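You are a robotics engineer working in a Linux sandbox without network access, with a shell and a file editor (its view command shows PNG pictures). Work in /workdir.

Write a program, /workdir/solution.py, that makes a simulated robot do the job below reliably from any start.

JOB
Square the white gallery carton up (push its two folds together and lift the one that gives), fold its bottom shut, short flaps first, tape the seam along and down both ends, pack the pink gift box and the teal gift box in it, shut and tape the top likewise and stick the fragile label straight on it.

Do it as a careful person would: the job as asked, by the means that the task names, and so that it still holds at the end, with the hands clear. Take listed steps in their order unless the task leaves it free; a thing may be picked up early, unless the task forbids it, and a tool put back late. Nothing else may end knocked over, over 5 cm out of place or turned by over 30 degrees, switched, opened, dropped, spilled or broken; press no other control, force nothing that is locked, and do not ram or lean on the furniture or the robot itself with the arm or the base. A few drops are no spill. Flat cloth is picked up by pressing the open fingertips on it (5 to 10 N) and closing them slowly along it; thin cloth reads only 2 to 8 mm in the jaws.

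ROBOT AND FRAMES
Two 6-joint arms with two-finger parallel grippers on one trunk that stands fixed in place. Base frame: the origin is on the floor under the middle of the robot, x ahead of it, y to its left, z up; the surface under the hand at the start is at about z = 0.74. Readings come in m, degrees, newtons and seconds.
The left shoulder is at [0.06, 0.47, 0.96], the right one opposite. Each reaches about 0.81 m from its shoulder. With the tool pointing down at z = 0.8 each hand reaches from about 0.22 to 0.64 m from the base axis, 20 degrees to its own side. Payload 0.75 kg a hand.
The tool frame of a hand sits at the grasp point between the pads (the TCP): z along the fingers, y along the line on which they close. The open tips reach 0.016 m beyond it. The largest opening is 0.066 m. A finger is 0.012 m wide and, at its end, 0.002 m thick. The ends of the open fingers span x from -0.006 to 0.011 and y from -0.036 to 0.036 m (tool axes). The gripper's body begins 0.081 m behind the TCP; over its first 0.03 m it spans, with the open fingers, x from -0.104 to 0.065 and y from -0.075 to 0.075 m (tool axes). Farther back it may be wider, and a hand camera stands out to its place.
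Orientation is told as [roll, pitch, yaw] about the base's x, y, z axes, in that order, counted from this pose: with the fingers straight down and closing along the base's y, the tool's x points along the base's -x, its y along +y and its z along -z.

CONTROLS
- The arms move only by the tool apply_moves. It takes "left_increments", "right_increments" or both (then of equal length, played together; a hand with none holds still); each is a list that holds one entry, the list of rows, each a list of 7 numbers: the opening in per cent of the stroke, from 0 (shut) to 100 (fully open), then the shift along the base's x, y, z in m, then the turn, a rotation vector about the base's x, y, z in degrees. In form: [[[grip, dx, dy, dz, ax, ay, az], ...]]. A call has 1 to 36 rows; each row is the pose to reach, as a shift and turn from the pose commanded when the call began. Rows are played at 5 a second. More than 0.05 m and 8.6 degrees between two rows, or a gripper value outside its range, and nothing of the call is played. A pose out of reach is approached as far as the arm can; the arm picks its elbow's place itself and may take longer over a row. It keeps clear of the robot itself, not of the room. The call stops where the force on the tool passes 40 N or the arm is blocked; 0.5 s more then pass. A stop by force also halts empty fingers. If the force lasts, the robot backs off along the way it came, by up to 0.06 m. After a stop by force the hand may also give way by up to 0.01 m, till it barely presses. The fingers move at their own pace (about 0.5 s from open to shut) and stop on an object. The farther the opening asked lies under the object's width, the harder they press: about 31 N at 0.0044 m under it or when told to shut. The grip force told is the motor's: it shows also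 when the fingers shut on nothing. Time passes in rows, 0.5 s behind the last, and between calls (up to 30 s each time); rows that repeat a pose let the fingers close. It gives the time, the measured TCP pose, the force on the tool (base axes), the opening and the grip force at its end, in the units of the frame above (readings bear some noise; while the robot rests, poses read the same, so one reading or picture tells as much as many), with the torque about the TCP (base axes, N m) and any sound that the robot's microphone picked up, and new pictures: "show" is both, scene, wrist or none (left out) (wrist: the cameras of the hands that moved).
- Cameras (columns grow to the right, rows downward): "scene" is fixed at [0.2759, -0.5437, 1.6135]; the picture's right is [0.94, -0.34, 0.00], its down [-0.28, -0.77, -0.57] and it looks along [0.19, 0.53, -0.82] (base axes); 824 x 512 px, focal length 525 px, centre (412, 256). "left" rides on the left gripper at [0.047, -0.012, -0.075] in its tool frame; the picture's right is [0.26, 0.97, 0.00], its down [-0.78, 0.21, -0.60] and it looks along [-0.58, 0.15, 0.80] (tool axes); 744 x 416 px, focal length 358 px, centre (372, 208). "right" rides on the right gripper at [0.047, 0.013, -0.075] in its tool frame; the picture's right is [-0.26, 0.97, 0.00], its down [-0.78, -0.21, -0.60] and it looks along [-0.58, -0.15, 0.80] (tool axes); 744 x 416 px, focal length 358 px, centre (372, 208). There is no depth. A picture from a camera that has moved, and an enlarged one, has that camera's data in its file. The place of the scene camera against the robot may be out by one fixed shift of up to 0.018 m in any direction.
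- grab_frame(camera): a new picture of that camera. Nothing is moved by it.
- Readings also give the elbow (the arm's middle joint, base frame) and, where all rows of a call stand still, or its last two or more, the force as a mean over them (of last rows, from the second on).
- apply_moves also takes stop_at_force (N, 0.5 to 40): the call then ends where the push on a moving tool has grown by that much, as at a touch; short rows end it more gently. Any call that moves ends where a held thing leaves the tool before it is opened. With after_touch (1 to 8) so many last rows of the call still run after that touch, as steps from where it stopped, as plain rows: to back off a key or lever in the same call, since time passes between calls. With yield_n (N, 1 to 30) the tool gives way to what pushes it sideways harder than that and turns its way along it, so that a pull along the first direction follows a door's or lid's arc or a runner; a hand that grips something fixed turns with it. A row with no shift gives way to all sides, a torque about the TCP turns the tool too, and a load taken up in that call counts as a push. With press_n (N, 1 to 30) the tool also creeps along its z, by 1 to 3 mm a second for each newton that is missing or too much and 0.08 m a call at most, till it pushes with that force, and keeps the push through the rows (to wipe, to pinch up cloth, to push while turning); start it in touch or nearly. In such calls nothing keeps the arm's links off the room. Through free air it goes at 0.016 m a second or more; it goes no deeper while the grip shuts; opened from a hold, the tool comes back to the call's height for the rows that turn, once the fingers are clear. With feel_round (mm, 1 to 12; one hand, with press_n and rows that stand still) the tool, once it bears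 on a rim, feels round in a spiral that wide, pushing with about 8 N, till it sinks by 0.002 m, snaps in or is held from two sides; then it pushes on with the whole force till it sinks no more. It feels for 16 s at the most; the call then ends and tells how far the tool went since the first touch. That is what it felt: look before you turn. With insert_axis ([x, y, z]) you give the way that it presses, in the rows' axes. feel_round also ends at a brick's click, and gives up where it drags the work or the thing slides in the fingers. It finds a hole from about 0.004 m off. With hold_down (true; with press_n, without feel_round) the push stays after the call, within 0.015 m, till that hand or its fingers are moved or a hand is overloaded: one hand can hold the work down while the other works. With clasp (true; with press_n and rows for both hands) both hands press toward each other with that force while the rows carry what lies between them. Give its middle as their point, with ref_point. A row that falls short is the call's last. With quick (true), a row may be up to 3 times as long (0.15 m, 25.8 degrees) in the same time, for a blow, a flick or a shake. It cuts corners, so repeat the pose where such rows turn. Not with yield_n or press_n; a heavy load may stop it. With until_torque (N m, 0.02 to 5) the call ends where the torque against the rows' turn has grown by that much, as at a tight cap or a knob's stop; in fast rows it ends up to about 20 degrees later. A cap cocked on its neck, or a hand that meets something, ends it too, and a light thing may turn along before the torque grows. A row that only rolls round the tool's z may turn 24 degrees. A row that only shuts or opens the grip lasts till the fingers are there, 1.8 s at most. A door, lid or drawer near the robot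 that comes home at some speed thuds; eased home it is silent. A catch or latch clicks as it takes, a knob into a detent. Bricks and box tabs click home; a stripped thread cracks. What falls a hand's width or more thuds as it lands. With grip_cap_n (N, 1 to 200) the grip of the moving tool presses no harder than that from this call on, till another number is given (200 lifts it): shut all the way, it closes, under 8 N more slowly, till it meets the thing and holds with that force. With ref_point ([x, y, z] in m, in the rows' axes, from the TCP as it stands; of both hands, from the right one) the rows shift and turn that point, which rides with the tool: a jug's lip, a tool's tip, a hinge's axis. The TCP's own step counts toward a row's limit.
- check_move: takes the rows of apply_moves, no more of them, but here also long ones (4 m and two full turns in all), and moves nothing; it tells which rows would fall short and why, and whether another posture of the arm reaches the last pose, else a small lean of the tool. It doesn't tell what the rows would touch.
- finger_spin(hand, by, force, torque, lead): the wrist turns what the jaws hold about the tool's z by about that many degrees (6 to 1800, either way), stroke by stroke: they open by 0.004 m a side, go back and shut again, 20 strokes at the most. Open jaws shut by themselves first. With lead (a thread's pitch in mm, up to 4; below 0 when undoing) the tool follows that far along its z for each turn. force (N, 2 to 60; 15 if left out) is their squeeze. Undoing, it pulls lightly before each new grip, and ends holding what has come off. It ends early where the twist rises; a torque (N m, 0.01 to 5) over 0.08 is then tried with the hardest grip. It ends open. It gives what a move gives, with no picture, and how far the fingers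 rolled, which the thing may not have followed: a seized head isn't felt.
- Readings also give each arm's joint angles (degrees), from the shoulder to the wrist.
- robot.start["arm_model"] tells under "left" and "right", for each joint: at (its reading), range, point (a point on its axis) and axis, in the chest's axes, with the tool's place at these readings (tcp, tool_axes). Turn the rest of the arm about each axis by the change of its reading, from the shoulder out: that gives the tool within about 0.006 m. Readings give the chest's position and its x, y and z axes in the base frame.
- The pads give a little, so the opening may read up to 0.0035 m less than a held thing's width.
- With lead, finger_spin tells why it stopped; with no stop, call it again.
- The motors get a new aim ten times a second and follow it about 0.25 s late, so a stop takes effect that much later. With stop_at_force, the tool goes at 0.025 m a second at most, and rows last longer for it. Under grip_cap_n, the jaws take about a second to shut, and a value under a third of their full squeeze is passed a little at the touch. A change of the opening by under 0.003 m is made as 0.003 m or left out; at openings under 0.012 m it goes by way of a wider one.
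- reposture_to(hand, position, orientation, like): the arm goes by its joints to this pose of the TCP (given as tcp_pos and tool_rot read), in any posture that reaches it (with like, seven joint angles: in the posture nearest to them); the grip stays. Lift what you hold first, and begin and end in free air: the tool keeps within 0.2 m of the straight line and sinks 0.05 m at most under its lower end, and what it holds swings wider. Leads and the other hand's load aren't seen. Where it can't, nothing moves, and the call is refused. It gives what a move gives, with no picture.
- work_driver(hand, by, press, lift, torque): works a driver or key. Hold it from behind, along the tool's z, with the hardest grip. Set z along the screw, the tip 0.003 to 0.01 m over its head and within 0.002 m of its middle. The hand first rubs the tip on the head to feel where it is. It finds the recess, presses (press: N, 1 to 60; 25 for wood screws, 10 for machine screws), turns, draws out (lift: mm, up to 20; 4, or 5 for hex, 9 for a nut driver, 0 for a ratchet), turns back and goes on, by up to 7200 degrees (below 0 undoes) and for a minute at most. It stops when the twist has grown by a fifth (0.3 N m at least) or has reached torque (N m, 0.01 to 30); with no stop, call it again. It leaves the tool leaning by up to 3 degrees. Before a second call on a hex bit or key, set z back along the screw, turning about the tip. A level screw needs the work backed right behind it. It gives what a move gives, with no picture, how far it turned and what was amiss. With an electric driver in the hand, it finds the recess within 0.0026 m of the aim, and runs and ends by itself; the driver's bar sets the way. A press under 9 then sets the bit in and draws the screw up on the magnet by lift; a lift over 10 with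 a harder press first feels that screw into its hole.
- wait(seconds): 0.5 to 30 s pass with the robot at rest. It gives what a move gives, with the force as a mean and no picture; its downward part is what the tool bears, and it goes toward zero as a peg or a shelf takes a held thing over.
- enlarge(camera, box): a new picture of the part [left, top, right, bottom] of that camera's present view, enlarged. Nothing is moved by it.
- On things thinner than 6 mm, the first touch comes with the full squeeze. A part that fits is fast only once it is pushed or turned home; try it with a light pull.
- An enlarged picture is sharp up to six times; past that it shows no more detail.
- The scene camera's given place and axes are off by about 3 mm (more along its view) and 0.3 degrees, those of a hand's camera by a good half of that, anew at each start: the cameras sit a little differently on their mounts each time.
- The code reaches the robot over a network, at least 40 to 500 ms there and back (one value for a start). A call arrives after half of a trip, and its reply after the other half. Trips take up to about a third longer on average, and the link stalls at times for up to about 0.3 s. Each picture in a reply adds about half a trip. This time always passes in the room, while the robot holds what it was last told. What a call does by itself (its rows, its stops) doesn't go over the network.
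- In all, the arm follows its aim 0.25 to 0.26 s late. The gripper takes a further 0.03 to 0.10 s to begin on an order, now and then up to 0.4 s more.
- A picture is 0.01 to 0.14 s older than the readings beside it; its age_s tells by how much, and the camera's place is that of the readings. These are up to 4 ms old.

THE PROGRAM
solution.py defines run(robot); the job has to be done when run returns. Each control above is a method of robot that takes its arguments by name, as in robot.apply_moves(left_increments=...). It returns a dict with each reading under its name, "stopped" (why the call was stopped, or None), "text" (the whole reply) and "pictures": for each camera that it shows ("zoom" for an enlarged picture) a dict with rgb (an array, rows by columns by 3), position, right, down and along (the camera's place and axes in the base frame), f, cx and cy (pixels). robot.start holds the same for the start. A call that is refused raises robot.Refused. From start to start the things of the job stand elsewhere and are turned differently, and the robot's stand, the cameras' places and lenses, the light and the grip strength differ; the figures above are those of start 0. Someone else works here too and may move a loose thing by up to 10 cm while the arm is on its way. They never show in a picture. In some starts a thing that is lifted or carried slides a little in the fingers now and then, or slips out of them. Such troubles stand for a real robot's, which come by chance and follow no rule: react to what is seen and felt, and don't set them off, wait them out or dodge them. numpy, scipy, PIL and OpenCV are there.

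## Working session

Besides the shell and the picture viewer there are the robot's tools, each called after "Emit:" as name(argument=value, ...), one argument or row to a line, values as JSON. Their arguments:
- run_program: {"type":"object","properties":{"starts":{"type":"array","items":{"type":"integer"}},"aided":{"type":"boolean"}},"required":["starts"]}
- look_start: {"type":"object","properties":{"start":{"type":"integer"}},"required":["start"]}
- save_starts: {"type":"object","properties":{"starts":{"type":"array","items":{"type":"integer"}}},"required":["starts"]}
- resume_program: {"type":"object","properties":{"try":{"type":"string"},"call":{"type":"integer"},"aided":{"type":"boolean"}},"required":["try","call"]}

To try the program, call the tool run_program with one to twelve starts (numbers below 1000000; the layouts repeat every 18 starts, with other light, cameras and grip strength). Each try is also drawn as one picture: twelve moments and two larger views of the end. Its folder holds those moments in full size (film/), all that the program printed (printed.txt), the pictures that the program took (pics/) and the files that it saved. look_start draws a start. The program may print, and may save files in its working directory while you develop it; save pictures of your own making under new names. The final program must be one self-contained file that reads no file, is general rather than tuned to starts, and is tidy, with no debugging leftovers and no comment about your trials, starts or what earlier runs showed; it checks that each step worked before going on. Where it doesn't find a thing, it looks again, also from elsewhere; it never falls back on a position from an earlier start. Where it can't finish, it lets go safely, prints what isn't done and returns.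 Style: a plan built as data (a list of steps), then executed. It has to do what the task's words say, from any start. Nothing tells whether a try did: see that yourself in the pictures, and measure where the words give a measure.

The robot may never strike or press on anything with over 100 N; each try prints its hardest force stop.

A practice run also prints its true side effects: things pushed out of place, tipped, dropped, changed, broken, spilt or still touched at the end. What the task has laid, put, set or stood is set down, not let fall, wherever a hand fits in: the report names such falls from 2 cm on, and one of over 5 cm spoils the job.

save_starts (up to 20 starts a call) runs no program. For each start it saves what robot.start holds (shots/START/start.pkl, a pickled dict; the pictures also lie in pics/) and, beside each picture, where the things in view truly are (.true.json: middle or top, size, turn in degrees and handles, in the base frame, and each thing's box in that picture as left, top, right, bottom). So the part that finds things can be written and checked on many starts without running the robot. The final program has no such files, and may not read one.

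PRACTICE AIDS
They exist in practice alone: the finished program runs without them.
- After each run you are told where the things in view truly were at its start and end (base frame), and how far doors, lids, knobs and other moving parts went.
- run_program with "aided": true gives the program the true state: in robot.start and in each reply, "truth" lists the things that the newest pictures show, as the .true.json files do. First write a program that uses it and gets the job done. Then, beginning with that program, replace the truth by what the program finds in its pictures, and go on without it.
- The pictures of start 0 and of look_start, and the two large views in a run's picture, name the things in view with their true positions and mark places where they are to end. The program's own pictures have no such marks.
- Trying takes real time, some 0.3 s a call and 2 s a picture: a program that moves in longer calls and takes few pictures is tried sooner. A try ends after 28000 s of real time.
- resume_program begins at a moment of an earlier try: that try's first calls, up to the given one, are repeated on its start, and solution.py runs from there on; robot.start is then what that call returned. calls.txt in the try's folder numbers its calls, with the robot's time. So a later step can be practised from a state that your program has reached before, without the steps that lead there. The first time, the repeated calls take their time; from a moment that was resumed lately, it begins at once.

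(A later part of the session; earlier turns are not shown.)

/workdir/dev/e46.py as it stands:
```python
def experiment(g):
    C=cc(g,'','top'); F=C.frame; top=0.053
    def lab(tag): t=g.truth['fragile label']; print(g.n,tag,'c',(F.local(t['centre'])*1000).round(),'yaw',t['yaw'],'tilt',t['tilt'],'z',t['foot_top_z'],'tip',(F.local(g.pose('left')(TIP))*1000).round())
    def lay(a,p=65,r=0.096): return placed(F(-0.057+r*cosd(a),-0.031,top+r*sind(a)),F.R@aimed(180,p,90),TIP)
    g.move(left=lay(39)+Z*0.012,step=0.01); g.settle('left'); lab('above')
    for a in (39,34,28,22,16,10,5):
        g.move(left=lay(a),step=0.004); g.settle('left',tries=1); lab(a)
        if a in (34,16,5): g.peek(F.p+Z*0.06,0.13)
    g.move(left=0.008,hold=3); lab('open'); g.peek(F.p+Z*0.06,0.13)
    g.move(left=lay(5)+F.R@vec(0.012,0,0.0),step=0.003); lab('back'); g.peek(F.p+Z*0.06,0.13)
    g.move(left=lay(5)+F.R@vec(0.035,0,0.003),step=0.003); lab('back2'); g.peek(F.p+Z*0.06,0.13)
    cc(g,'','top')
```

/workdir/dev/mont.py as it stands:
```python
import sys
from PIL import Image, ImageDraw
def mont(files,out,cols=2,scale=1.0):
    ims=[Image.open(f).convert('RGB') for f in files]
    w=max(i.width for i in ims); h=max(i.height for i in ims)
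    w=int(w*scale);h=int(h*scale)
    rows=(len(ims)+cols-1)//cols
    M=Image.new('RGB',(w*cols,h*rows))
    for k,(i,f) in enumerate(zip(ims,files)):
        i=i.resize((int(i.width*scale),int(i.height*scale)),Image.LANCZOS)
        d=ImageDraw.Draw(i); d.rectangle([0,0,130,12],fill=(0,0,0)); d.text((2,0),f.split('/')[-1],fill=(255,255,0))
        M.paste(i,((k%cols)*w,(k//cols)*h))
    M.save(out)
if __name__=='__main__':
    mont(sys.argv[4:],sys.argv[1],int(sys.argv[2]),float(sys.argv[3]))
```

View /workdir/pics/m.png

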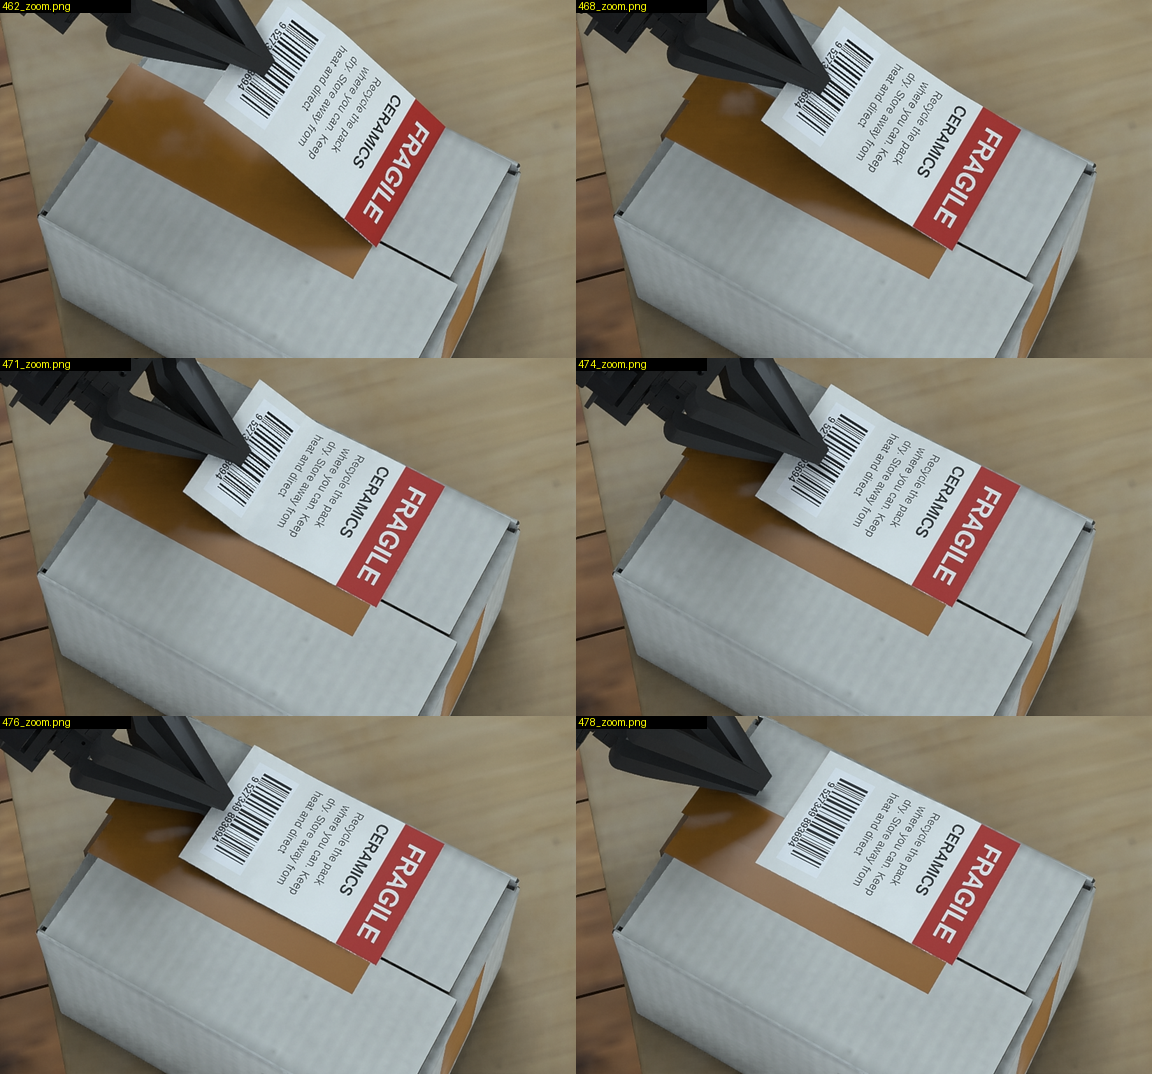

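```bash
cd /workdir
for f in e14 e18 e27; do echo "## $f"; cat dev/$f.py; done
```

```text
## e14
def experiment(g):
    g.known(6)
    lead=vec(0.0005,0,0.017); trail=vec(0.01,0,0.017)
    c=np.array(g.truth['carton']['centre']); c[2]=0.74
    def L(x,z,p=28): return placed(c+vec(-0.117+x,-0.01,z),aimed(0,p,0),lead)
    TR=rx(45)@DOWN; low=fingertip(-1)
    def R(th,r,x=-0.1,out=0.0):
        return placed(c+vec(x,-0.1-r*cosd(th)-out*sind(th),0.0035+r*sind(th)-out*cosd(th)),TR,low)
    def R0(y,z): return placed(c+vec(-0.1,-0.237+y,z),TR,low)
    g.repose('right',g.arms['right'].joints([R0(-0.01,0.13)])[0])
    g.repose('left',g.arms['left'].joints([L(-0.01,0.14)])[0])
    g.move(left=(L(-0.008,0.02),0.004),right=R0(-0.008,0.012))
    g.move(left=L(-0.007,0.007),right=R0(-0.006,0.002),step=0.005); g.settle('left','right')
    g.move(left=[L(0.002,0.007),L(0.001,-0.003)],step=0.003)
    g.move(right=R0(0.006,0.001),step=0.003)
    g.move(right=[R(10,0.13,out=0.003),R(20,0.13,out=0.003)]+[R(t,0.127,out=0.004) for t in range(30,71,10)],step=0.01); g.cs('up')
    g.move(right=[R(t,0.127,out=0.004) for t in range(60,14,-5)],step=0.01); g.cs('rest')
    K=Frame(g.truth['carton']['centre'],rz(g.truth['carton']['yaw']+90))+Z*0.0018
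    def L2(x,z): return placed(K(x,-0.03,z),K.R@aimed(0,45,0),trail)
    def R2(th,out=0.0035,r=0.125):
        p=np.interp(th,[20,60,90,150],[75,80,70,25])
        return placed(K(0,-0.1-r*cosd(th)-out*sind(th),r*sind(th)-out*cosd(th)),K.R@aimed(90,p,0),lead)
    g.move(right=[g.aim('right')-Y*0.04,g.aim('right')-Y*0.04+Z*0.08])
    g.move(left=[g.aim('left')+vec(-0.01,0,0.015),(L2(-0.135,0.012),0.066),L2(-0.105,0.008),L2(-0.105,-0.008)],step=0.01); g.st('left'); g.cs()
    th0=g.th()
    g.move(right=[R2(th0,0.01)+vec(0,-0.03,0.05),R2(th0,0.01)-Y*0.03,R2(th0,0.01)]); g.peek(c+Z*0.05)
    for top in (90,110,130,145):
        g.move(right=[R2(t) for t in np.arange(th0,top,6)]+[R2(top)],step=0.015,hold=3); g.cs('held'); g.st('right')
        if top==130: g.peek(c+Z*0.05)
        g.move(right=[R2(t) for t in np.arange(top,top*0.45,-4)],step=0.01,hold=3); g.cs('free'); th0=top*0.45
    g.call('wait',seconds=20); g.cs('later')
## e18
def experiment(g):
    load_truth(g); g.things['board']=Thing(Frame(vec(0.73,-0.1,TABLE_TOP)),BOARD_SHAPE)
    K=K_of(g); g.things['carton']=tube=Tube(K,g.th())
    g.move(left=[g.aim('left')+vec(-0.02,0,0.015),g.aim('left')+vec(-0.06,0,0.03)],right=[g.aim('right')+vec(0,-0.03,0.03),g.aim('right')+vec(0,-0.08,0.1)])
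    g.reach('left',Frame(vec(0.33,0.25,1.0),DOWN)); g.cs()
    K=K_of(g); th=g.th(); g.things['carton']=tube=Tube(K,th)
    mid=rx(-th)@Y*-WIDTH
    def grip(yaw,s): return Frame(mid+vec(-0.055,0,CARD/2),rz(yaw)@tool_axes(X,Z*s))
    def goal(w): return Frame(vec(0.47,-0.03,TABLE_TOP+0.121),rz(w)@ry(90))@Frame(-mid/2)
    def path(yaw,s,w):
        H=grip(yaw,s); a,b=K@H,goal(w)@H
        return [a-a.R[:,2]*0.1,a,a+Z*0.05]+[(a+Z*0.1).toward(b+Z*0.06,t) for t in np.linspace(0,1,8)]+[b]
    (yaw,s,w),q=g.choose('right',path,[(yaw,s,w) for yaw in (0,15,-15) for s in (1,-1) for w in (90,-90)],opening=0.03,ignore=('carton',)); print(yaw,s,w,q.round())
    P=path(yaw,s,w)
    g.travel('right',q[0],0.04); g.settle('right'); g.move(right=P[1],step=0.015); g.settle('right'); g.st('right'); g.cs()
    g.move(right=0.0,hold=3); g.st('right'); g.cs(); g.peek(K.p+Z*0.08)
    g.move(right=P[2:4],step=0.015); g.st('right'); g.cs()
    g.move(right=P[4:-1],step=0.015,turn=4); g.st('right'); g.cs(); g.peek(K.p+Z*0.15)
    g.move(right=P[-1]+Z*0.002,step=0.008); g.st('right'); g.cs()
    g.move(right=0.03,hold=2); g.move(right=P[-1]+Z*0.12); g.cs(); g.peek(K.p+Z*0.15); print(K_of(g).p,K_of(g).R,goal(w).p)
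## e27
def experiment(g):
    C=cc(g)
    def pinch(side,s,lean,a): return C.flap(side,1,a)@Frame(vec(0,0,0.06),rx(lean)@tool_axes(-Z,X*s))
    def prebend(side,s,lean): return [pinch(side,s,lean,0)+Z*0.05]+[pinch(side,s,lean,a) for a in range(0,51,10)]
    (side,s,lean),q=g.choose('right',prebend,[(side,s,lean) for lean in (0,15,-15) for side in (180,0) for s in (1,-1)],0.03,ignore=('carton',)); print(side,s,lean,q[[0,-1]].round().tolist())
    P=prebend(side,s,lean)
    g.travel('right',q[0],0.03); g.settle('right'); g.move(right=P[1],step=0.015); g.settle('right'); g.move(right=0.0,hold=3,options=dict(grip_cap_n=20)); cc(g,'pinched'); g.st('right')
    g.move(right=P[2:],step=0.008,turn=4,hold=2); cc(g,'bent'); g.st('right'); g.peek(C.frame.p+Z*0.1)
    g.move(right=[pinch(side,s,lean,a) for a in (40,28)],step=0.008,turn=4); g.move(right=0.03,hold=2); T=g.aim('right'); g.move(right=T-T.R[:,2]*0.06); C=cc(g,'free')
    who={'right':180,'left':0}
    def at(h,a,s,out=0):
        f=lambda *v:np.interp(a,[0,30,60,90,110,135,160],v); side=who[h]
        R=C.wall(side).R@aimed(180,f(32,25,15,8,4,0,0),s*90); op=f(50,55,62,62,55,38,20)/1000
        inner=np.sign(R[:,1]@-C.wall(side).R[:,0])
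        return placed(C.flap(side,1,a)(CARD/2+out+0.002*max(0,cosd(a)),0,f(56,56,54,50,47,42,38)/1000)+R@X*-0.01,R,fingertip(inner,op)),op
    S={}
    for h in ('right','left'):
        a0=C.flaps[who[h],1]
        def folding(s): return [at(h,a0,s,0.02)[0]+Z*0.04]+[at(h,a,s)[0] for a in np.linspace(a0,160,10)]
        (S[h],),q=g.choose(h,folding,[(1,),(-1,)],0.06,ignore=('carton',other(h))); print(S,q[[0,-1]].round().tolist()); g.travel(h,q[0],0.05)
    A={h:C.flaps[who[h],1] for h in who}
    g.move(**{h:at(h,A[h],S[h],0.008) for h in who},step=0.01); g.settle('left','right'); cc(g); g.st()
    for top in (35,55,75,95,115,135,150,160):
        n=max(2,int((top-min(A.values()))/5))
        if g.move(**{h:[at(h,a,S[h]) for a in np.linspace(A[h],top,n+1)[1:]] for h in who},step=0.006,hold=1): break
        D=cc(g,f'held {top}'); A={h:top for h in who}
        print('    ',*[(h,((g.aim(h)(TIP)-g.pose(h)(TIP))@C.wall(who[h]).R*1000).round(),g.width(h),g.reading[h+'_gripper_force']) for h in who])
        if abs(D.skew)>20: break
        if top in(95,160): g.peek(C.frame.p+Z*0.1)
    g.move(**{h:[at(h,a,S[h]) for a in np.arange(top,top*0.4,-8)] for h in who},step=0.008,hold=2); cc(g,'free'); g.call('wait',seconds=10); cc(g,'later')
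```

```bash
cd /workdir; for f in e41 e42 e43 e44; do echo "## $f"; cat dev/$f.py; done
```

```text
## e41
def experiment(g):
    C=cc(g); F=C.frame; top=0.0545; op=0.028; psi0=heading(F.R[:,0])
    t=g.truth['red tape gun']; G=Frame(t['centre'],rz(t['yaw'])); T=G@Frame(vec(-0.042,GUN_HANDLE_Y,0.0),aimed(0,35,180))
    g.reach('right',T-T.R[:,2]*0.07,STROKE); g.move(right=T,step=0.015); g.move(right=0.0,hold=3,options=dict(grip_cap_n=200)); g.st('right')
    g.move(right=[T+Z*0.004,T+Z*0.004-Y*0.08,T-Y*0.08],step=0.01); g.move(right=STROKE,hold=2); g.move(right=T-Y*0.08-T.R[:,2]*0.08); g.things['gun']=Thing(G-Y*0.08,GUN_SHAPE)
    g.reach('right',Frame(vec(0.3,-0.36,1.02),DOWN))
    def steady(yaw,p,s,z=0): return placed(F(0.0,0.0,top+z),F.R@aimed(yaw,p,s),TIP)
    def steadying(*o): return [steady(*o,0.04),steady(*o)]
    o,q=g.choose('left',steadying,[(yaw,p,s) for p in (60,45) for yaw in (180,160) for s in (0,180)],0.05,ignore=('carton',)); print(o)
    g.travel('left',q[0],0.05); g.move(left=steady(*o,0.004),step=0.01); g.move(left=g.pressing('left',steady(*o),-Z*15),step=0.005,hold=1); cc(g)
    y=F.local(C.flap(90,-1)(0,0,0.04))[1]
    def side(p,d): return placed(F(-0.1035+d,y,-0.096),F.R@aimed(0,p,0),vec(0.001,0,0.017))
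    corners=np.array([(x,y,z) for x in (-0.1035,0.1035) for y in (-0.0735,0.0735) for z in (-0.121,0.0545)])
    def tipped(t,x,y,psi,lift):
        R=rz(psi0*(1-t)+psi*t)@rx(90*t)
        return Frame(np.r_[F.p[:2]*(1-t)+vec(x,y)*t,TABLE_TOP+lift-(corners@R[2]).min()],R)
    def rolling(p,x,y,psi):
        H=F.inverse()@side(p,0.034); E=tipped(1,x,y,psi,0)@H
        return [side(p,-0.012),side(p,0),side(p,0.034)]+[tipped(t,x,y,psi,0.012)@H for t in np.linspace(0,1,10)]+[E,E-E.R[:,2]*0.06]
    why(g,'right',rolling(55,0.46,-0.1,90),op,('carton',))
    o2,q=g.choose('right',rolling,[(p,x,y,psi) for p in (55,) for x,y in ((0.46,-0.1),) for psi in (90,80)],op,ignore=('carton','left')); print(o2,q[[0,2,5,-2]].round())
    P=rolling(*o2); p=o2[0]
    g.travel('right',q[0],op); g.move(right=side(p,-0.005),step=0.01); g.settle('right'); g.pic('right')
    g.move(right=P[2],step=0.004,hold=1); cc(g,'in'); g.st('right'); g.settle('right'); cc(g,'in'); g.st('right')
    g.move(right=0.0,hold=3,options=dict(grip_cap_n=200)); cc(g,'shut'); g.st('right'); g.pic('right')
    T=g.pose('left'); g.move(left=[T+Z*0.005,T+Z*0.06],step=0.01); g.reach('left',Frame(vec(0.3,0.25,1.05),DOWN))
    H=F.inverse()@P[2]
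    def show(tag):
        D=true_carton(g,near=None); K=g.pose('right')@H.inverse()
        if D.frame.R[:,0]@K.R[:,0]<0: D.frame=D.frame@Frame(vec(0,0,0),rz(180))
        print(g.n,tag,(K.local(D.frame.p)*1000).round(),rotvec(K.R.T@D.frame.R).round(1),[round(D.flaps[s,-1]) for s in SIDES]); g.st('right')
    g.move(right=P[3:5],step=0.008); show('lifted')
    g.move(right=P[5:8],step=0.015,turn=4); show('half'); g.peek(F.p)
    g.move(right=P[8:-2],step=0.015,turn=4); show('rolled'); g.peek(F.p)
    g.move(right=P[-2],step=0.008); show('down')
    g.move(right=op,hold=2); g.move(right=P[-1],step=0.01); show('free'); g.peek(F.p); cc(g)
## e42
def carry(g,goal,lift,h='right',sides=None):
    C=g.things['carton']
    def pinch(side,s,lean,w): return C.frame.inverse()@C.wall(side)@Frame(vec(0,0,0.056),rx(lean)@tool_axes(-Z,X*s))
    def carrying(*o):
        H=pinch(*o); a,b=C.frame@H,goal@Frame(vec(0,0,0),rz(o[3]))@H
        return [a-a.R[:,2]*0.1,a]+[(a+Z*lift).toward(b+Z*lift,t) for t in np.linspace(0,1,8)]+[b+Z*0.001,b-b.R[:,2]*0.1]
    if 0: [why(g,h,carrying(sides[0],s,0,0),0.03,('carton',)) for s in (1,-1)]
    o,q=g.choose(h,carrying,[(side,s,lean,w) for lean in (0,15,-15) for side in sides or LONG for s in (1,-1) for w in (0,180)],0.03,ignore=('carton',)); print(o)
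    P=carrying(*o); g.travel(h,q[0],0.03); g.settle(h); g.move(**{h:P[1]},step=0.015); g.move(**{h:0.0},hold=3,options=dict(grip_cap_n=200))
    g.move(**{h:P[2:-2]},step=0.015,turn=4); g.move(**{h:P[-2]},step=0.006); g.move(**{h:0.03},hold=2); g.move(**{h:P[-1]}); C.frame=goal
def bend(g,side,to):
    C=g.things['carton']; a0=C.flaps[side,1]
    def pinch(s,lean,a): return C.flap(side,1,a)@Frame(vec(0,0,0.06),rx(lean)@tool_axes(-Z,X*s))
    def prebend(s,lean): a=pinch(s,lean,a0); return [a-a.R[:,2]*0.05]+[pinch(s,lean,a) for a in np.linspace(a0,to,6)]
    o,q=g.choose('right',prebend,[(s,lean) for lean in (0,15,-15) for s in (1,-1)],0.03,ignore=('carton',)); P=prebend(*o)
    g.travel('right',q[0],0.03); g.settle('right'); g.move(right=P[1],step=0.015); g.move(right=0.0,hold=3)
    g.move(right=P[2:],step=0.008,turn=4,hold=5); cc(g,'bent','top')
    g.move(right=pinch(*o,to*0.3),step=0.008,turn=4); g.move(right=0.03,hold=2); T=g.aim('right'); g.move(right=T-T.R[:,2]*0.06)
def box(g,n): t=g.truth[n+' gift box']; g.things[n]=Thing(Frame(vec(*t['centre'][:2],TABLE_TOP),rz(t['yaw'])),GIFT_SHAPE); return g.things[n].frame
def experiment(g):
    C=cc(g,up='top'); side=max(LONG,key=lambda s:C.wall(s).p[2])
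    carry(g,Frame(vec(0.44,-0.27,TABLE_TOP+0.053),rz(115)),0.06,sides=[side]); C=cc(g,'up','top'); g.peek(C.frame.p)
    bend(g,max(SHORT,key=lambda s:C.flaps[s,1]),-25); C=cc(g,'straight','top'); F=C.frame
    g.reach('right',Frame(vec(0.3,-0.45,1.08),DOWN)); g.pic('scene')
    for n,x0 in (('pink',0.034),('teal',-0.032)):
        B=box(g,n)
        def grip(w,p,u,s,deep=0.02): return placed(rz(w)@vec(u,0,GIFT[2]-deep),aimed(w,p,s),TIP)
        def relay(w,p,u,s,x,y,yaw):
            H=grip(w,p,u,s); a,b=B@H,Frame(vec(x,y,TABLE_TOP),rz(yaw-w))@H
            return [a+Z*0.06,a,a+Z*0.07,b+Z*0.07,b+Z*0.001,b+Z*0.06]
        o,q=g.choose('left',relay,[(w,p,u,0,0.41,y,-55) for p in (20,30,40) for u in (0,-0.02,0.02) for w in (0,180) for y in (-0.05,-0.03)],STROKE,ignore=(n,)); print(o); P=relay(*o)
        g.travel('left',q[0],STROKE); g.move(left=P[1]+Z*0.025); g.settle('left'); g.move(left=P[1],step=0.01); g.move(left=0.0,hold=5,options=dict(grip_cap_n=12)); g.st('left')
        g.move(left=P[2:4],step=0.02); g.move(left=P[4],step=0.01); g.move(left=STROKE,hold=2); g.move(left=P[5]); del g.things[n]; g.reach('left',Frame(vec(0.3,0.25,1.05),DOWN))
        if type(g.robot).__name__=='R': g.truth[n+' gift box'].update(centre=[o[4],o[5],0.757],yaw=o[6])
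        g.pic('scene'); B=box(g,n); print(B.p,heading(B.R[:,0]))
        def inside(w,x,z,tilt): return F@Frame(vec(x,0,-0.045+z),ry(-tilt*np.sign(x0))@rz(-90-w))
        def packing(w):
            H=grip(w,23,0.035,0,0.013); a=B@H
            return [a+Z*0.06,a,a+Z*0.2,inside(w,0,0.19,0)@H,inside(w,0,0.05,0)@H,inside(w,x0*1.1,0.045,9)@H,inside(w,x0*1.1,0.013,9)@H]
        why(g,'right',packing(0),0.056,(n,))
        o,q=g.choose('right',packing,[(0,),(180,)],STROKE,ignore=(n,'carton','pink')); print(o,q.round()); P=packing(*o)
        g.travel('right',q[0],STROKE); g.move(right=P[1]+Z*0.025); g.settle('right'); g.move(right=P[1],step=0.01); g.settle('right'); g.move(right=0.0,hold=5,options=dict(grip_cap_n=12)); g.st('right')
        def show(tag): t=g.truth[n+' gift box']; print(g.n,tag,(F.local(t['centre'])*1000).round(),t['yaw'],t['tilt']); cc(g,'','top')
        g.move(right=P[2:4],step=0.02); g.settle('right'); g.pic('right'); show('over')
        g.move(right=P[4],step=0.01); show('mid'); g.move(right=P[5:],step=0.005,turn=2); g.pic('right'); show('down'); g.st('right')
        g.move(right=0.062,hold=2); show('let go'); g.move(right=[P[5],P[4],P[3]],step=0.01); del g.things[n]; g.peek(F.p); show('out')
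## e43
def carry(g,goal,lift,h='right',sides=None):
    C=g.things['carton']
    def pinch(side,s,lean,w): return C.frame.inverse()@C.wall(side)@Frame(vec(0,0,0.056),rx(lean)@tool_axes(-Z,X*s))
    def carrying(*o):
        H=pinch(*o); a,b=C.frame@H,goal@Frame(vec(0,0,0),rz(o[3]))@H
        return [a-a.R[:,2]*0.1,a]+[(a+Z*lift).toward(b+Z*lift,t) for t in np.linspace(0,1,8)]+[b+Z*0.001,b-b.R[:,2]*0.1]
    o,q=g.choose(h,carrying,[(side,s,lean,w) for lean in (0,15,-15) for side in sides or LONG for s in (1,-1) for w in (0,180)],0.03,ignore=('carton',)); print(o)
    P=carrying(*o); g.travel(h,q[0],0.03); g.settle(h); g.move(**{h:P[1]},step=0.015); g.move(**{h:0.0},hold=3,options=dict(grip_cap_n=200))
    g.move(**{h:P[2:-2]},step=0.015,turn=4); g.move(**{h:P[-2]},step=0.006); g.move(**{h:0.03},hold=2); g.move(**{h:P[-1]}); C.frame=goal
def short_flaps(g,up):
    C=cc(g,'',up); who={'right':180,'left':0}; lean={'right':0,'left':16}
    def at(h,a,s,out=0):
        f=lambda *v:np.interp(a,[0,30,60,90,110,135,160,175],v); side=who[h]
        R=C.wall(side).R@aimed(180,f(32,25,15,8,4,0,0,0)+lean[h]*f(.5,.6,.8,1,1,1,1,1),s*90); op=f(50,55,62,62,55,38,20,10)/1000
        inner=np.sign(R[:,1]@-C.wall(side).R[:,0])
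        return placed(C.flap(side,1,a)(CARD/2+out+0.002*max(0,cosd(a)),0,f(56,56,54,50,47,42,38,36)/1000)+R@X*-0.01,R,fingertip(inner,op)),op
    S={}; A={h:C.flaps[who[h],1] for h in who}
    for h in who:
        def folding(s): return [at(h,A[h],s,0.02)[0]+Z*0.04]+[at(h,a,s)[0] for a in np.linspace(A[h],160,10)]
        (S[h],),q=g.choose(h,folding,[(1,),(-1,)],0.06,ignore=('carton',other(h))); print(S,q[[0,-1]].round().tolist()); g.travel(h,q[0],0.05)
    g.move(**{h:at(h,A[h],S[h],0.008) for h in who},step=0.01); g.settle('left','right')
    for top in (60,100,135,163):
        n=max(2,int((top-min(A.values()))/5)); W={h:[at(h,a,S[h]) for a in np.linspace(A[h],top,n+1)[1:]] for h in who}
        if g.move(**W,step=0.006,hold=1): g.move(**{h:W[h][-1] for h in who},step=0.006,hold=1)
        cc(g,f'held {top}',up); A={h:top for h in who}
    g.call('wait',seconds=9); cc(g,'waited',up); g.st()
    for _ in range(3):
        if not g.move(**{h:[at(h,a,S[h]) for a in np.arange(top,70,-10)] for h in who},step=0.01,hold=1): break
    g.move(**{h:g.aim(h)+Z*0.08 for h in who}); cc(g,'free',up)
def long_flaps(g,up):
    C=cc(g,'',up); who={'right':90,'left':270}
    def at(h,a,s,yaw,out=0):
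        f=lambda *v:np.interp(a,[0,45,90],v); side=who[h]
        return placed(C.flap(side,1,a)(CARD/2+out+0.002,0,f(56,52,48)/1000),C.wall(side).R@aimed(180+yaw,f(55,50,45),s),TIP)
    O={}
    for h in who:
        def folding(*o): return [at(h,0,*o,0.02)+Z*0.02]+[at(h,a,*o) for a in range(0,91,15)]
        O[h],q=g.choose(h,folding,[(s,yaw) for yaw in (0,20,-20,40,-40,55,-55) for s in (0,90,-90,180)],0.0,ignore=('carton',other(h))); print(O,q[[0,-1]].round().tolist()); g.travel(h,q[0],0.0)
    g.move(**{h:at(h,0,*O[h],0.006) for h in who},step=0.01); g.settle('left','right'); a0=0
    for top in (30,92):
        if g.move(**{h:[at(h,a,*O[h]) for a in np.r_[np.arange(a0,top,5),top]] for h in who},step=0.006,hold=1): break
        cc(g,f'held {top}',up); a0=top
    g.call('wait',seconds=6)
    g.move(**{h:[at(h,a,*O[h]) for a in range(90,39,-10)]+[at(h,40,*O[h],0.03)] for h in who},step=0.008); cc(g,'free',up)
def experiment(g):
    cc(g,'','top'); g.pic('scene')
    carry(g,Frame(vec(0.41,-0.15,0.792),rz(133)),0.002); g.peek(vec(0.41,-0.15,0.8))
    for n in ('pink','teal'): print(cc(g,'','top').frame.local(g.truth[n+' gift box']['centre']).round(3))
    short_flaps(g,'top'); g.reach('left',Frame(vec(0.3,0.25,1.05),DOWN)); g.peek(vec(0.41,-0.15,0.8))
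    long_flaps(g,'top'); g.peek(vec(0.41,-0.16,0.8))
## e44
def experiment(g):
    C=cc(g,'','top'); F=g.F=Frame(C.frame.p,rz(heading(C.frame.R[:,0]))); top=0.053
    g.reach('left',Frame(vec(0.3,0.2,1.02),DOWN))
    G=g.things['gun'].frame; held=Frame(vec(-0.042,GUN_HANDLE_Y,0.0),aimed(0,35,180)); T=G@held
    g.reach('right',T-T.R[:,2]*0.07,STROKE); g.pic('right'); t=g.truth['red tape gun']; G=Frame(t['centre'],rz(t['yaw'])); T=G@held
    g.move(right=T,step=0.015); g.settle('right'); g.move(right=0.0,hold=3,options=dict(grip_cap_n=200)); g.pic('right')
    g.gun0=g.things.pop('gun'); g.held=held; g.loads['right']=GUN_SHAPE.at(held.inverse())
    def inhand(tag): g.pic('right'); g.held=true_gun(g).inverse()@g.pose('right'); print(g.n,tag,g.held.p.round(4),rotvec(g.held.R@aimed(0,35,180).T).round(1)); g.loads['right']=GUN_SHAPE.at(g.held.inverse())
    g.move(right=T+Z*0.1,step=0.015); inhand('lifted')
    def hold(s,p,z=0): return placed(F(0.066,0,top+z),F.R@aimed(180,p,s),TIP)
    def holding(s,p): return [hold(s,p,z) for z in (0.07,0.03,0)]
    o,q=g.choose('left',holding,[(s,p) for p in (45,55) for s in (0,180)],STROKE,ignore=('carton',))
    g.travel('left',q[0],STROKE); g.settle('left'); g.move(left=[hold(*o,0.04),hold(*o,0.015)],step=0.005)
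    g.move(left=g.pressing('left',hold(*o),-Z*14),step=0.005,hold=2); C=cc(g,'both','top')
    def gun(x,z,lean): return F@placed(vec(x,0,z),ry(lean)@np.column_stack([-Z,-X,Y]),GUN_ROLLER)@g.held
    def pr(x,z,lean,fx,fz): return g.pressing('right',gun(x,z,lean),F.R@vec(fx,0,fz),g.held.local(GUN_ROLLER))
    def show(tag):
        D=true_carton(g,'top',near=135); G=true_gun(g); rp=g.held.local(GUN_ROLLER); N=g.pose('right')@g.held.inverse()
        print(g.n,tag,'carton',(F.local(D.frame.p)*1000).round(),'roller',(F.local(G(GUN_ROLLER))*1000).round(),'read',(F.local(N(GUN_ROLLER))*1000).round(),'twist',rotvec(N.R.T@G.R).round(1),'eff',(g.effort('right',rp)@F.R).round(1),g.width('right'))
    x0=-0.1155; L=-50
    def taping(): return [gun(x0-0.03,0.02,L),gun(x0,0,L),gun(x0,0.05,L),gun(-0.1,0.065,-10),gun(0,0.065,20)]
    why(g,'right',taping(),0.022,('carton','left'))
    _,q=g.choose('right',taping,[()],ignore=('carton','left','table')); g.travel('right',q[0]); inhand('there')
    g.move(right=gun(x0-0.006,0,L),step=0.01); g.settle('right'); show('ready'); g.pic('left')
    g.move(right=[gun(x0,0,L),pr(x0,0,L,9,0)],step=0.003,hold=1); show('pressed')
    g.move(right=pr(x0,0.047,L,9,0),step=0.004); show('up')
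    g.move(right=[pr(-0.1015-0.014*cosd(b),0.051+0.014*sind(b),L+b*0.45,8*cosd(b),-6*sind(b)) for b in range(10,91,10)],step=0.004,turn=3); show('corner')
    g.move(right=[pr(x,0.065,l,0,-6) for x,l in ((-0.06,0),(0.005,5))],step=0.006,turn=3); show('middle')
    x1=0.1155; L=next(l for l in range(75,40,-3) if np.isfinite(g.arms['right'].solve([pr(x1,0.05,l,-8,0),pr(x1,0.0,l,-8,0),gun(x1+0.005,0.05,l)])).all()); print('L',L)
    rest=[gun(0.085,0.065,25),gun(0.1,0.065,35),gun(x1,0.05,L),gun(x1,0,L),gun(x1,0,35)]
    q=g.arms['right'].follow([g.aim('right')]+rest,g.goal['right'])[1:]
    swept=arm_boxes(g.arms['right'],q,g.tool('right')); g.things['swept']=Thing(Frame(vec(0,0,0)),Boxes(swept.middle.reshape(-1,3),swept.axes.reshape(-1,3,3),swept.half.reshape(-1,3)))
    T=g.pose('left'); g.move(left=[T+Z*0.005,T+Z*0.03+F.R@X*0.02],step=0.01)
    def steady(x,y,yaw,p,s,z=0): return placed(F(x,y,top+z),F.R@aimed(yaw,p,s),TIP)
    def steadying(*o): return [steady(*o,0.03),steady(*o)]
    o,q=g.choose('left',steadying,[(x,y,yaw,p,s) for y in (-0.03,-0.04) for x in (0,-0.025) for yaw in (100,115,130,145) for p in (45,60) for s in (0,180,90,-90)],0.0,ignore=('carton','right')); print(o); del g.things['swept']
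    def waiting(d,z): return [steady(*o,z)+F.R@Y*-d]
    _,qw=g.choose('left',waiting,[(d,z) for d in (0.04,0.06,0.08) for z in (0.03,0.06)],0.0); g.travel('left',qw[0],0.0); show('left away')
    g.move(right=pr(0.085,0.065,25,0,-6),step=0.006,turn=3); show('top end')
    g.move(left=[steady(*o,0.02),steady(*o,0.005)],step=0.01); g.move(left=g.pressing('left',steady(*o),-Z*14),step=0.005,hold=1)
    g.move(right=[pr(0.1015,0.065,35,0,-6),pr(0.112,0.060,45,0,-4),gun(x1+0.003,0.054,55),gun(x1+0.003,0.044,L)],step=0.004,turn=3); show('past')
    g.move(right=pr(x1,0.044,L,-8,0),step=0.004,hold=1); show('pressed')
    for z in (0.02,-0.002): g.move(right=pr(x1,z,L,-8,0),step=0.004); show('down')
    g.move(right=[pr(x1,0,L,-2,0),pr(x1,0,35,-2,0)],step=0.004,turn=3); show('leant')
    g.move(right=[gun(x1+0.03,0,30),gun(x1+0.03,0.12,20)],step=0.01); show('away')
    T=g.pose('left'); g.move(left=[T+Z*0.005,T+Z*0.06],step=0.01); g.reach('left',Frame(vec(0.33,0.25,1.0),DOWN)); inhand('end')
    T=Frame(vec(0.505,-0.45,0.769),rz(9))@g.held
    g.reach('right',T+Z*0.1); g.move(right=T+Z*0.002,step=0.008,hold=2)
    g.move(right=STROKE,hold=2); g.move(right=T-T.R[:,2]*0.07); g.loads['right']=None; g.things['gun']=Thing(T@g.held.inverse(),GUN_SHAPE); g.pic('right'); print(g.truth['red tape gun'])
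    look(g,'left',F(0.1,0,0.02),[(y,p,r) for y in (-40,-60,-20) for p in (60,50) for r in (0,180)]); g.peek(F.p); cc(g,'','top')
```

```bash
cd /workdir; ls shots; python3 dev/mont.py pics/m.png 3 0.62 $(for s in 0 1 2 3 4 5 8 11 13 14 15 17; do echo shots/$s/pics/000_scene.png; done); cat dev/cal1.py dev/cal2.py
```

```text
0
1
10
11
12
13
14
15
16
17
2
3
4
5
6
7
8
9
exec(open('/workdir/dev/kin.py').read())
import pickle,cv2,sys
from scipy.optimize import least_squares
from scipy.ndimage import map_coordinates
def cam(pic): return np.array(pic['position']),Rot.from_matrix(np.c_[pic['right'],pic['down'],pic['along']]).as_matrix()
def prj(pic,o,R,P):
    d=(P-o)@R; return np.c_[pic['cx']+pic['f']*d[:,0]/d[:,2],pic['cy']+pic['f']*d[:,1]/d[:,2]]-0.5
def zt(y): return np.where(y>-0.04,0.747+(0.1-y)*0.035,0.7521)
def model(c):
    S=[]
    for s in (-1,1):
        S+=[((s*.121,-.237),(s*.121,-.043),(s,0)),((s*.055,-.237),(s*.121,-.237),(0,-1)),((s*.055,.097),(s*.117,.097),(0,1)),
            ((s*.056,-.043),(s*.119,-.043),(0,1)),((s*.056,-.037),(s*.115,-.037),(0,-1))]
    P=[];N=[];K=[]
    for k,(a,b,n) in enumerate(S):
        m=int(np.linalg.norm(np.subtract(a,b))/0.005)
        for t in (np.arange(m)+.5)/m:
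            p=np.add(a,t*np.subtract(b,a)); P.append([c[0]+p[0],c[1]+p[1],zt(p[1])]); N.append([*n,0]); K.append(k%5)
    return np.array(P),np.array(N,float),np.array(K)
def fit(pic,c):
    img=cv2.GaussianBlur(pic['rgb'].astype(np.float32),(0,0),0.7); o0,R0_=cam(pic); P,N,K=model(c)
    lum=img.mean(2); chroma=(img[...,0]-img[...,2])/(img[...,0]+img[...,2]+10)
    poly=np.array([[c[0]+x,c[1]+y,.75] for x,y in((-.12,.097),(.12,.097),(.12,-.237),(-.12,-.237))])
    def mask(o,R):
        m=np.zeros(lum.shape,np.uint8); cv2.fillPoly(m,[prj(pic,o,R,poly).round().astype(np.int32)],1); return m>0
    fing=cv2.dilate((cv2.morphologyEx((lum<95)&(chroma<0.15)&True,0,None) if 0 else cv2.morphologyEx(((lum<100)&(chroma<0.13)).astype(np.uint8),cv2.MORPH_OPEN,np.ones((13,13)))),np.ones((9,9)))>0
    m=mask(o0,R0_)&~fing; ref=np.percentile(chroma[m],25); L=np.median(lum[m])
    card=((chroma<ref+0.07)&(lum>0.65*L)).astype(np.float32)*2-1; card[fing]=0
    pose=lambda x:(o0+x[3:],Rot.from_rotvec(x[:3]).as_matrix()@R0_)
    best=(-1e9,None); small=card[::4,::4]
    for a in np.arange(-8,9,1.):
      for b in np.arange(-8,9,1.):
        for r in (-5,-2.5,0,2.5,5):
            x=np.r_[R0_@np.radians([a,b,r]),0,0,0]; mm=np.zeros(small.shape,np.uint8); cv2.fillPoly(mm,[(prj(pic,*pose(x),poly)/4).round().astype(np.int32)],1)
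            s=small[mm>0].sum()
            if s>best[0]: best=(s,x)
    x=best[1]
    for rad in (20,14,9,6,4,3,3):
        u=prj(pic,*pose(x),P); t3=np.cross(N,[0,0,1]); t=prj(pic,*pose(x),P+0.001*t3)-u; n=np.c_[t[:,1],-t[:,0]]; n/=np.linalg.norm(n,axis=1)[:,None]
        n*=np.sign(((prj(pic,*pose(x),P+0.001*N)-u)*n).sum(1))[:,None]
        s=np.arange(-rad-2,rad+2.1,0.5); X=u[:,None]+n[:,None]*s[None,:,None]
        smp=lambda im:map_coordinates(im,[X[...,1],X[...,0]],order=1,cval=np.nan)
        v=smp(img[...,2]); ok=np.isfinite(v).all(1)&(smp(fing.astype(float)).max(1)==0)
        gr=np.nan_to_num(v[:,:-4]-v[:,4:]); j=gr.argmax(1).clip(1,gr.shape[1]-2); i=np.arange(len(j))
        a,b,cc=gr[i,j-1],gr[i,j],gr[i,j+1]; d=s[2:-2][j]+0.25*(a-cc)/np.minimum(a-2*b+cc,-1e-3); ok&=(b>12)&(np.abs(d)<rad)
        tgt=u+n*d[:,None]
        f=lambda x:np.r_[((prj(pic,*pose(x),P[ok])-tgt[ok])*n[ok]).sum(1),x[3:]/(0.005 if rad>9 else 0.03)]
        r=least_squares(f,x,loss='cauchy',f_scale=max(.4,rad/8)); x=r.x
    res=r.fun[:-3]; cov=np.linalg.inv(r.jac.T@r.jac+1e-6*np.eye(6))
    return dict(x=x,pose=pose(x),P=P[ok],K=K[ok],tgt=tgt[ok],n=n[ok],res=res,sd=np.sqrt(np.diag(cov)))
if __name__=='__main__':
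  for s in (6,7,2):
    D=pickle.load(open(f'/workdir/runs/020_start{s}/data.pkl','rb')); c=D[-1]['truth']['carton']['centre']; ims=[]
    for d in D:
        f=d['fit']=fit(d['pic'],c); h=d['cam']; im=d['pic']['rgb'].copy()
        for u in prj(d['pic'],*f['pose'],f['P']): cv2.circle(im,tuple(int(round(x)) for x in u),2,(255,0,0),-1)
        ims.append(cv2.resize(im,(372,208)))
        if h!='scene':
            o,R=f['pose']; T=R@CAM[h][1].T; p=o-T@CAM[h][0]; e=p-d['r'][h+'_tcp_pos']
        else: e=f['x'][3:]
        print(s,h[0],len(f['res']),f"{np.median(np.abs(f['res'])):.2f}",'rot',np.degrees(f['x'][:3]).round(1),'tcp',(e*1000).round(0),'sd',(f['sd'][3:]*1000).round(0).max())
    pickle.dump(D,open(f'/workdir/runs/020_start{s}/fit.pkl','wb'))
    cv2.imwrite(f'/workdir/pics/cal{s}.png',np.vstack([np.hstack(ims[i:i+5]) for i in range(0,30,5)])[...,::-1])
exec(open('/workdir/dev/cal1.py').read().split("if __name__")[0])
J=[0,1,3,4,5,6]
def torque(h,q):
    "gravity torque per joint, point masses"
    def U(q):
        p,T,e,w=fk(h,q); return 0.8*(e[2]+SH[h][2])/2+0.75*(e[2]+w[2])/2+0.1*w[2]+0.75*(p-0.11*T[:,2]-0.01*T[:,0])[2]
    return np.array([(U(q+0.01*np.eye(7)[j])-U(q-0.01*np.eye(7)[j]))/np.radians(0.02)*9.81 for j in J])
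def true_cam(h,d,x,mode):
    q=d['q'].copy(); q[J]+=x[:6]
    if 'g' in mode: q[J]-=np.r_[0,x[12:17]]*d['tau']
    if 'b' in mode: q[J]-=x[17:23]*d['dir']
    p,T=fk(h,q)[:2]; p0,T0=fk(h,d['q'])[:2]
    o,R=cam(d['pic']); o=T0.T@(o-p0); R=T0.T@R
    if 'o' in mode: p=p+x[23:26]/1000
    return p+T@(o+x[6:9]/1000),T@Rot.from_rotvec(x[9:12],degrees=True).as_matrix()@R
for s in (6,7,2):
    D=pickle.load(open(f'/workdir/runs/020_start{s}/fit.pkl','rb'))
    for h in ('left','right'):
        V=[d for d in D if d['cam']==h]; last=None
        for d in V:
            d['q']=ik(h,np.array(d['r'][h+'_tcp_pos']),rpy2R(d['r'][h+'_tool_rot'])); d['tau']=torque(h,d['q'])
            d['dir']=np.zeros(6) if last is None else np.sign(d['q']-last)[J]; last=d['q']
        V=[d for d in V if np.abs(d['fit']['x'][3:]).max()<0.03]
        for mode in ('','o','g','go','b','gb','gbo'):
            def f(x):
                r=[((prj(d['pic'],*true_cam(h,d,x,mode),d['fit']['P'])-d['fit']['tgt'])*d['fit']['n']).sum(1) for d in V]
                return np.r_[np.concatenate(r),x[:6]/5,x[6:9]/2,x[9:12]/0.2,x[12:23]/2,x[23:]/10]
            r=least_squares(f,np.zeros(26),loss='soft_l1',f_scale=0.5); e=np.abs(r.fun[:-26]); x=r.x.round(1)
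            print(s,h[0],f'{mode:3} med {np.median(e):.2f} p90 {np.percentile(e,90):.2f}',x[:6],x[6:9],x[9:12],r.x[12:17].round(2) if 'g' in mode else '',r.x[17:23].round(2) if 'b' in mode else '',x[23:] if 'o' in mode else '')
```

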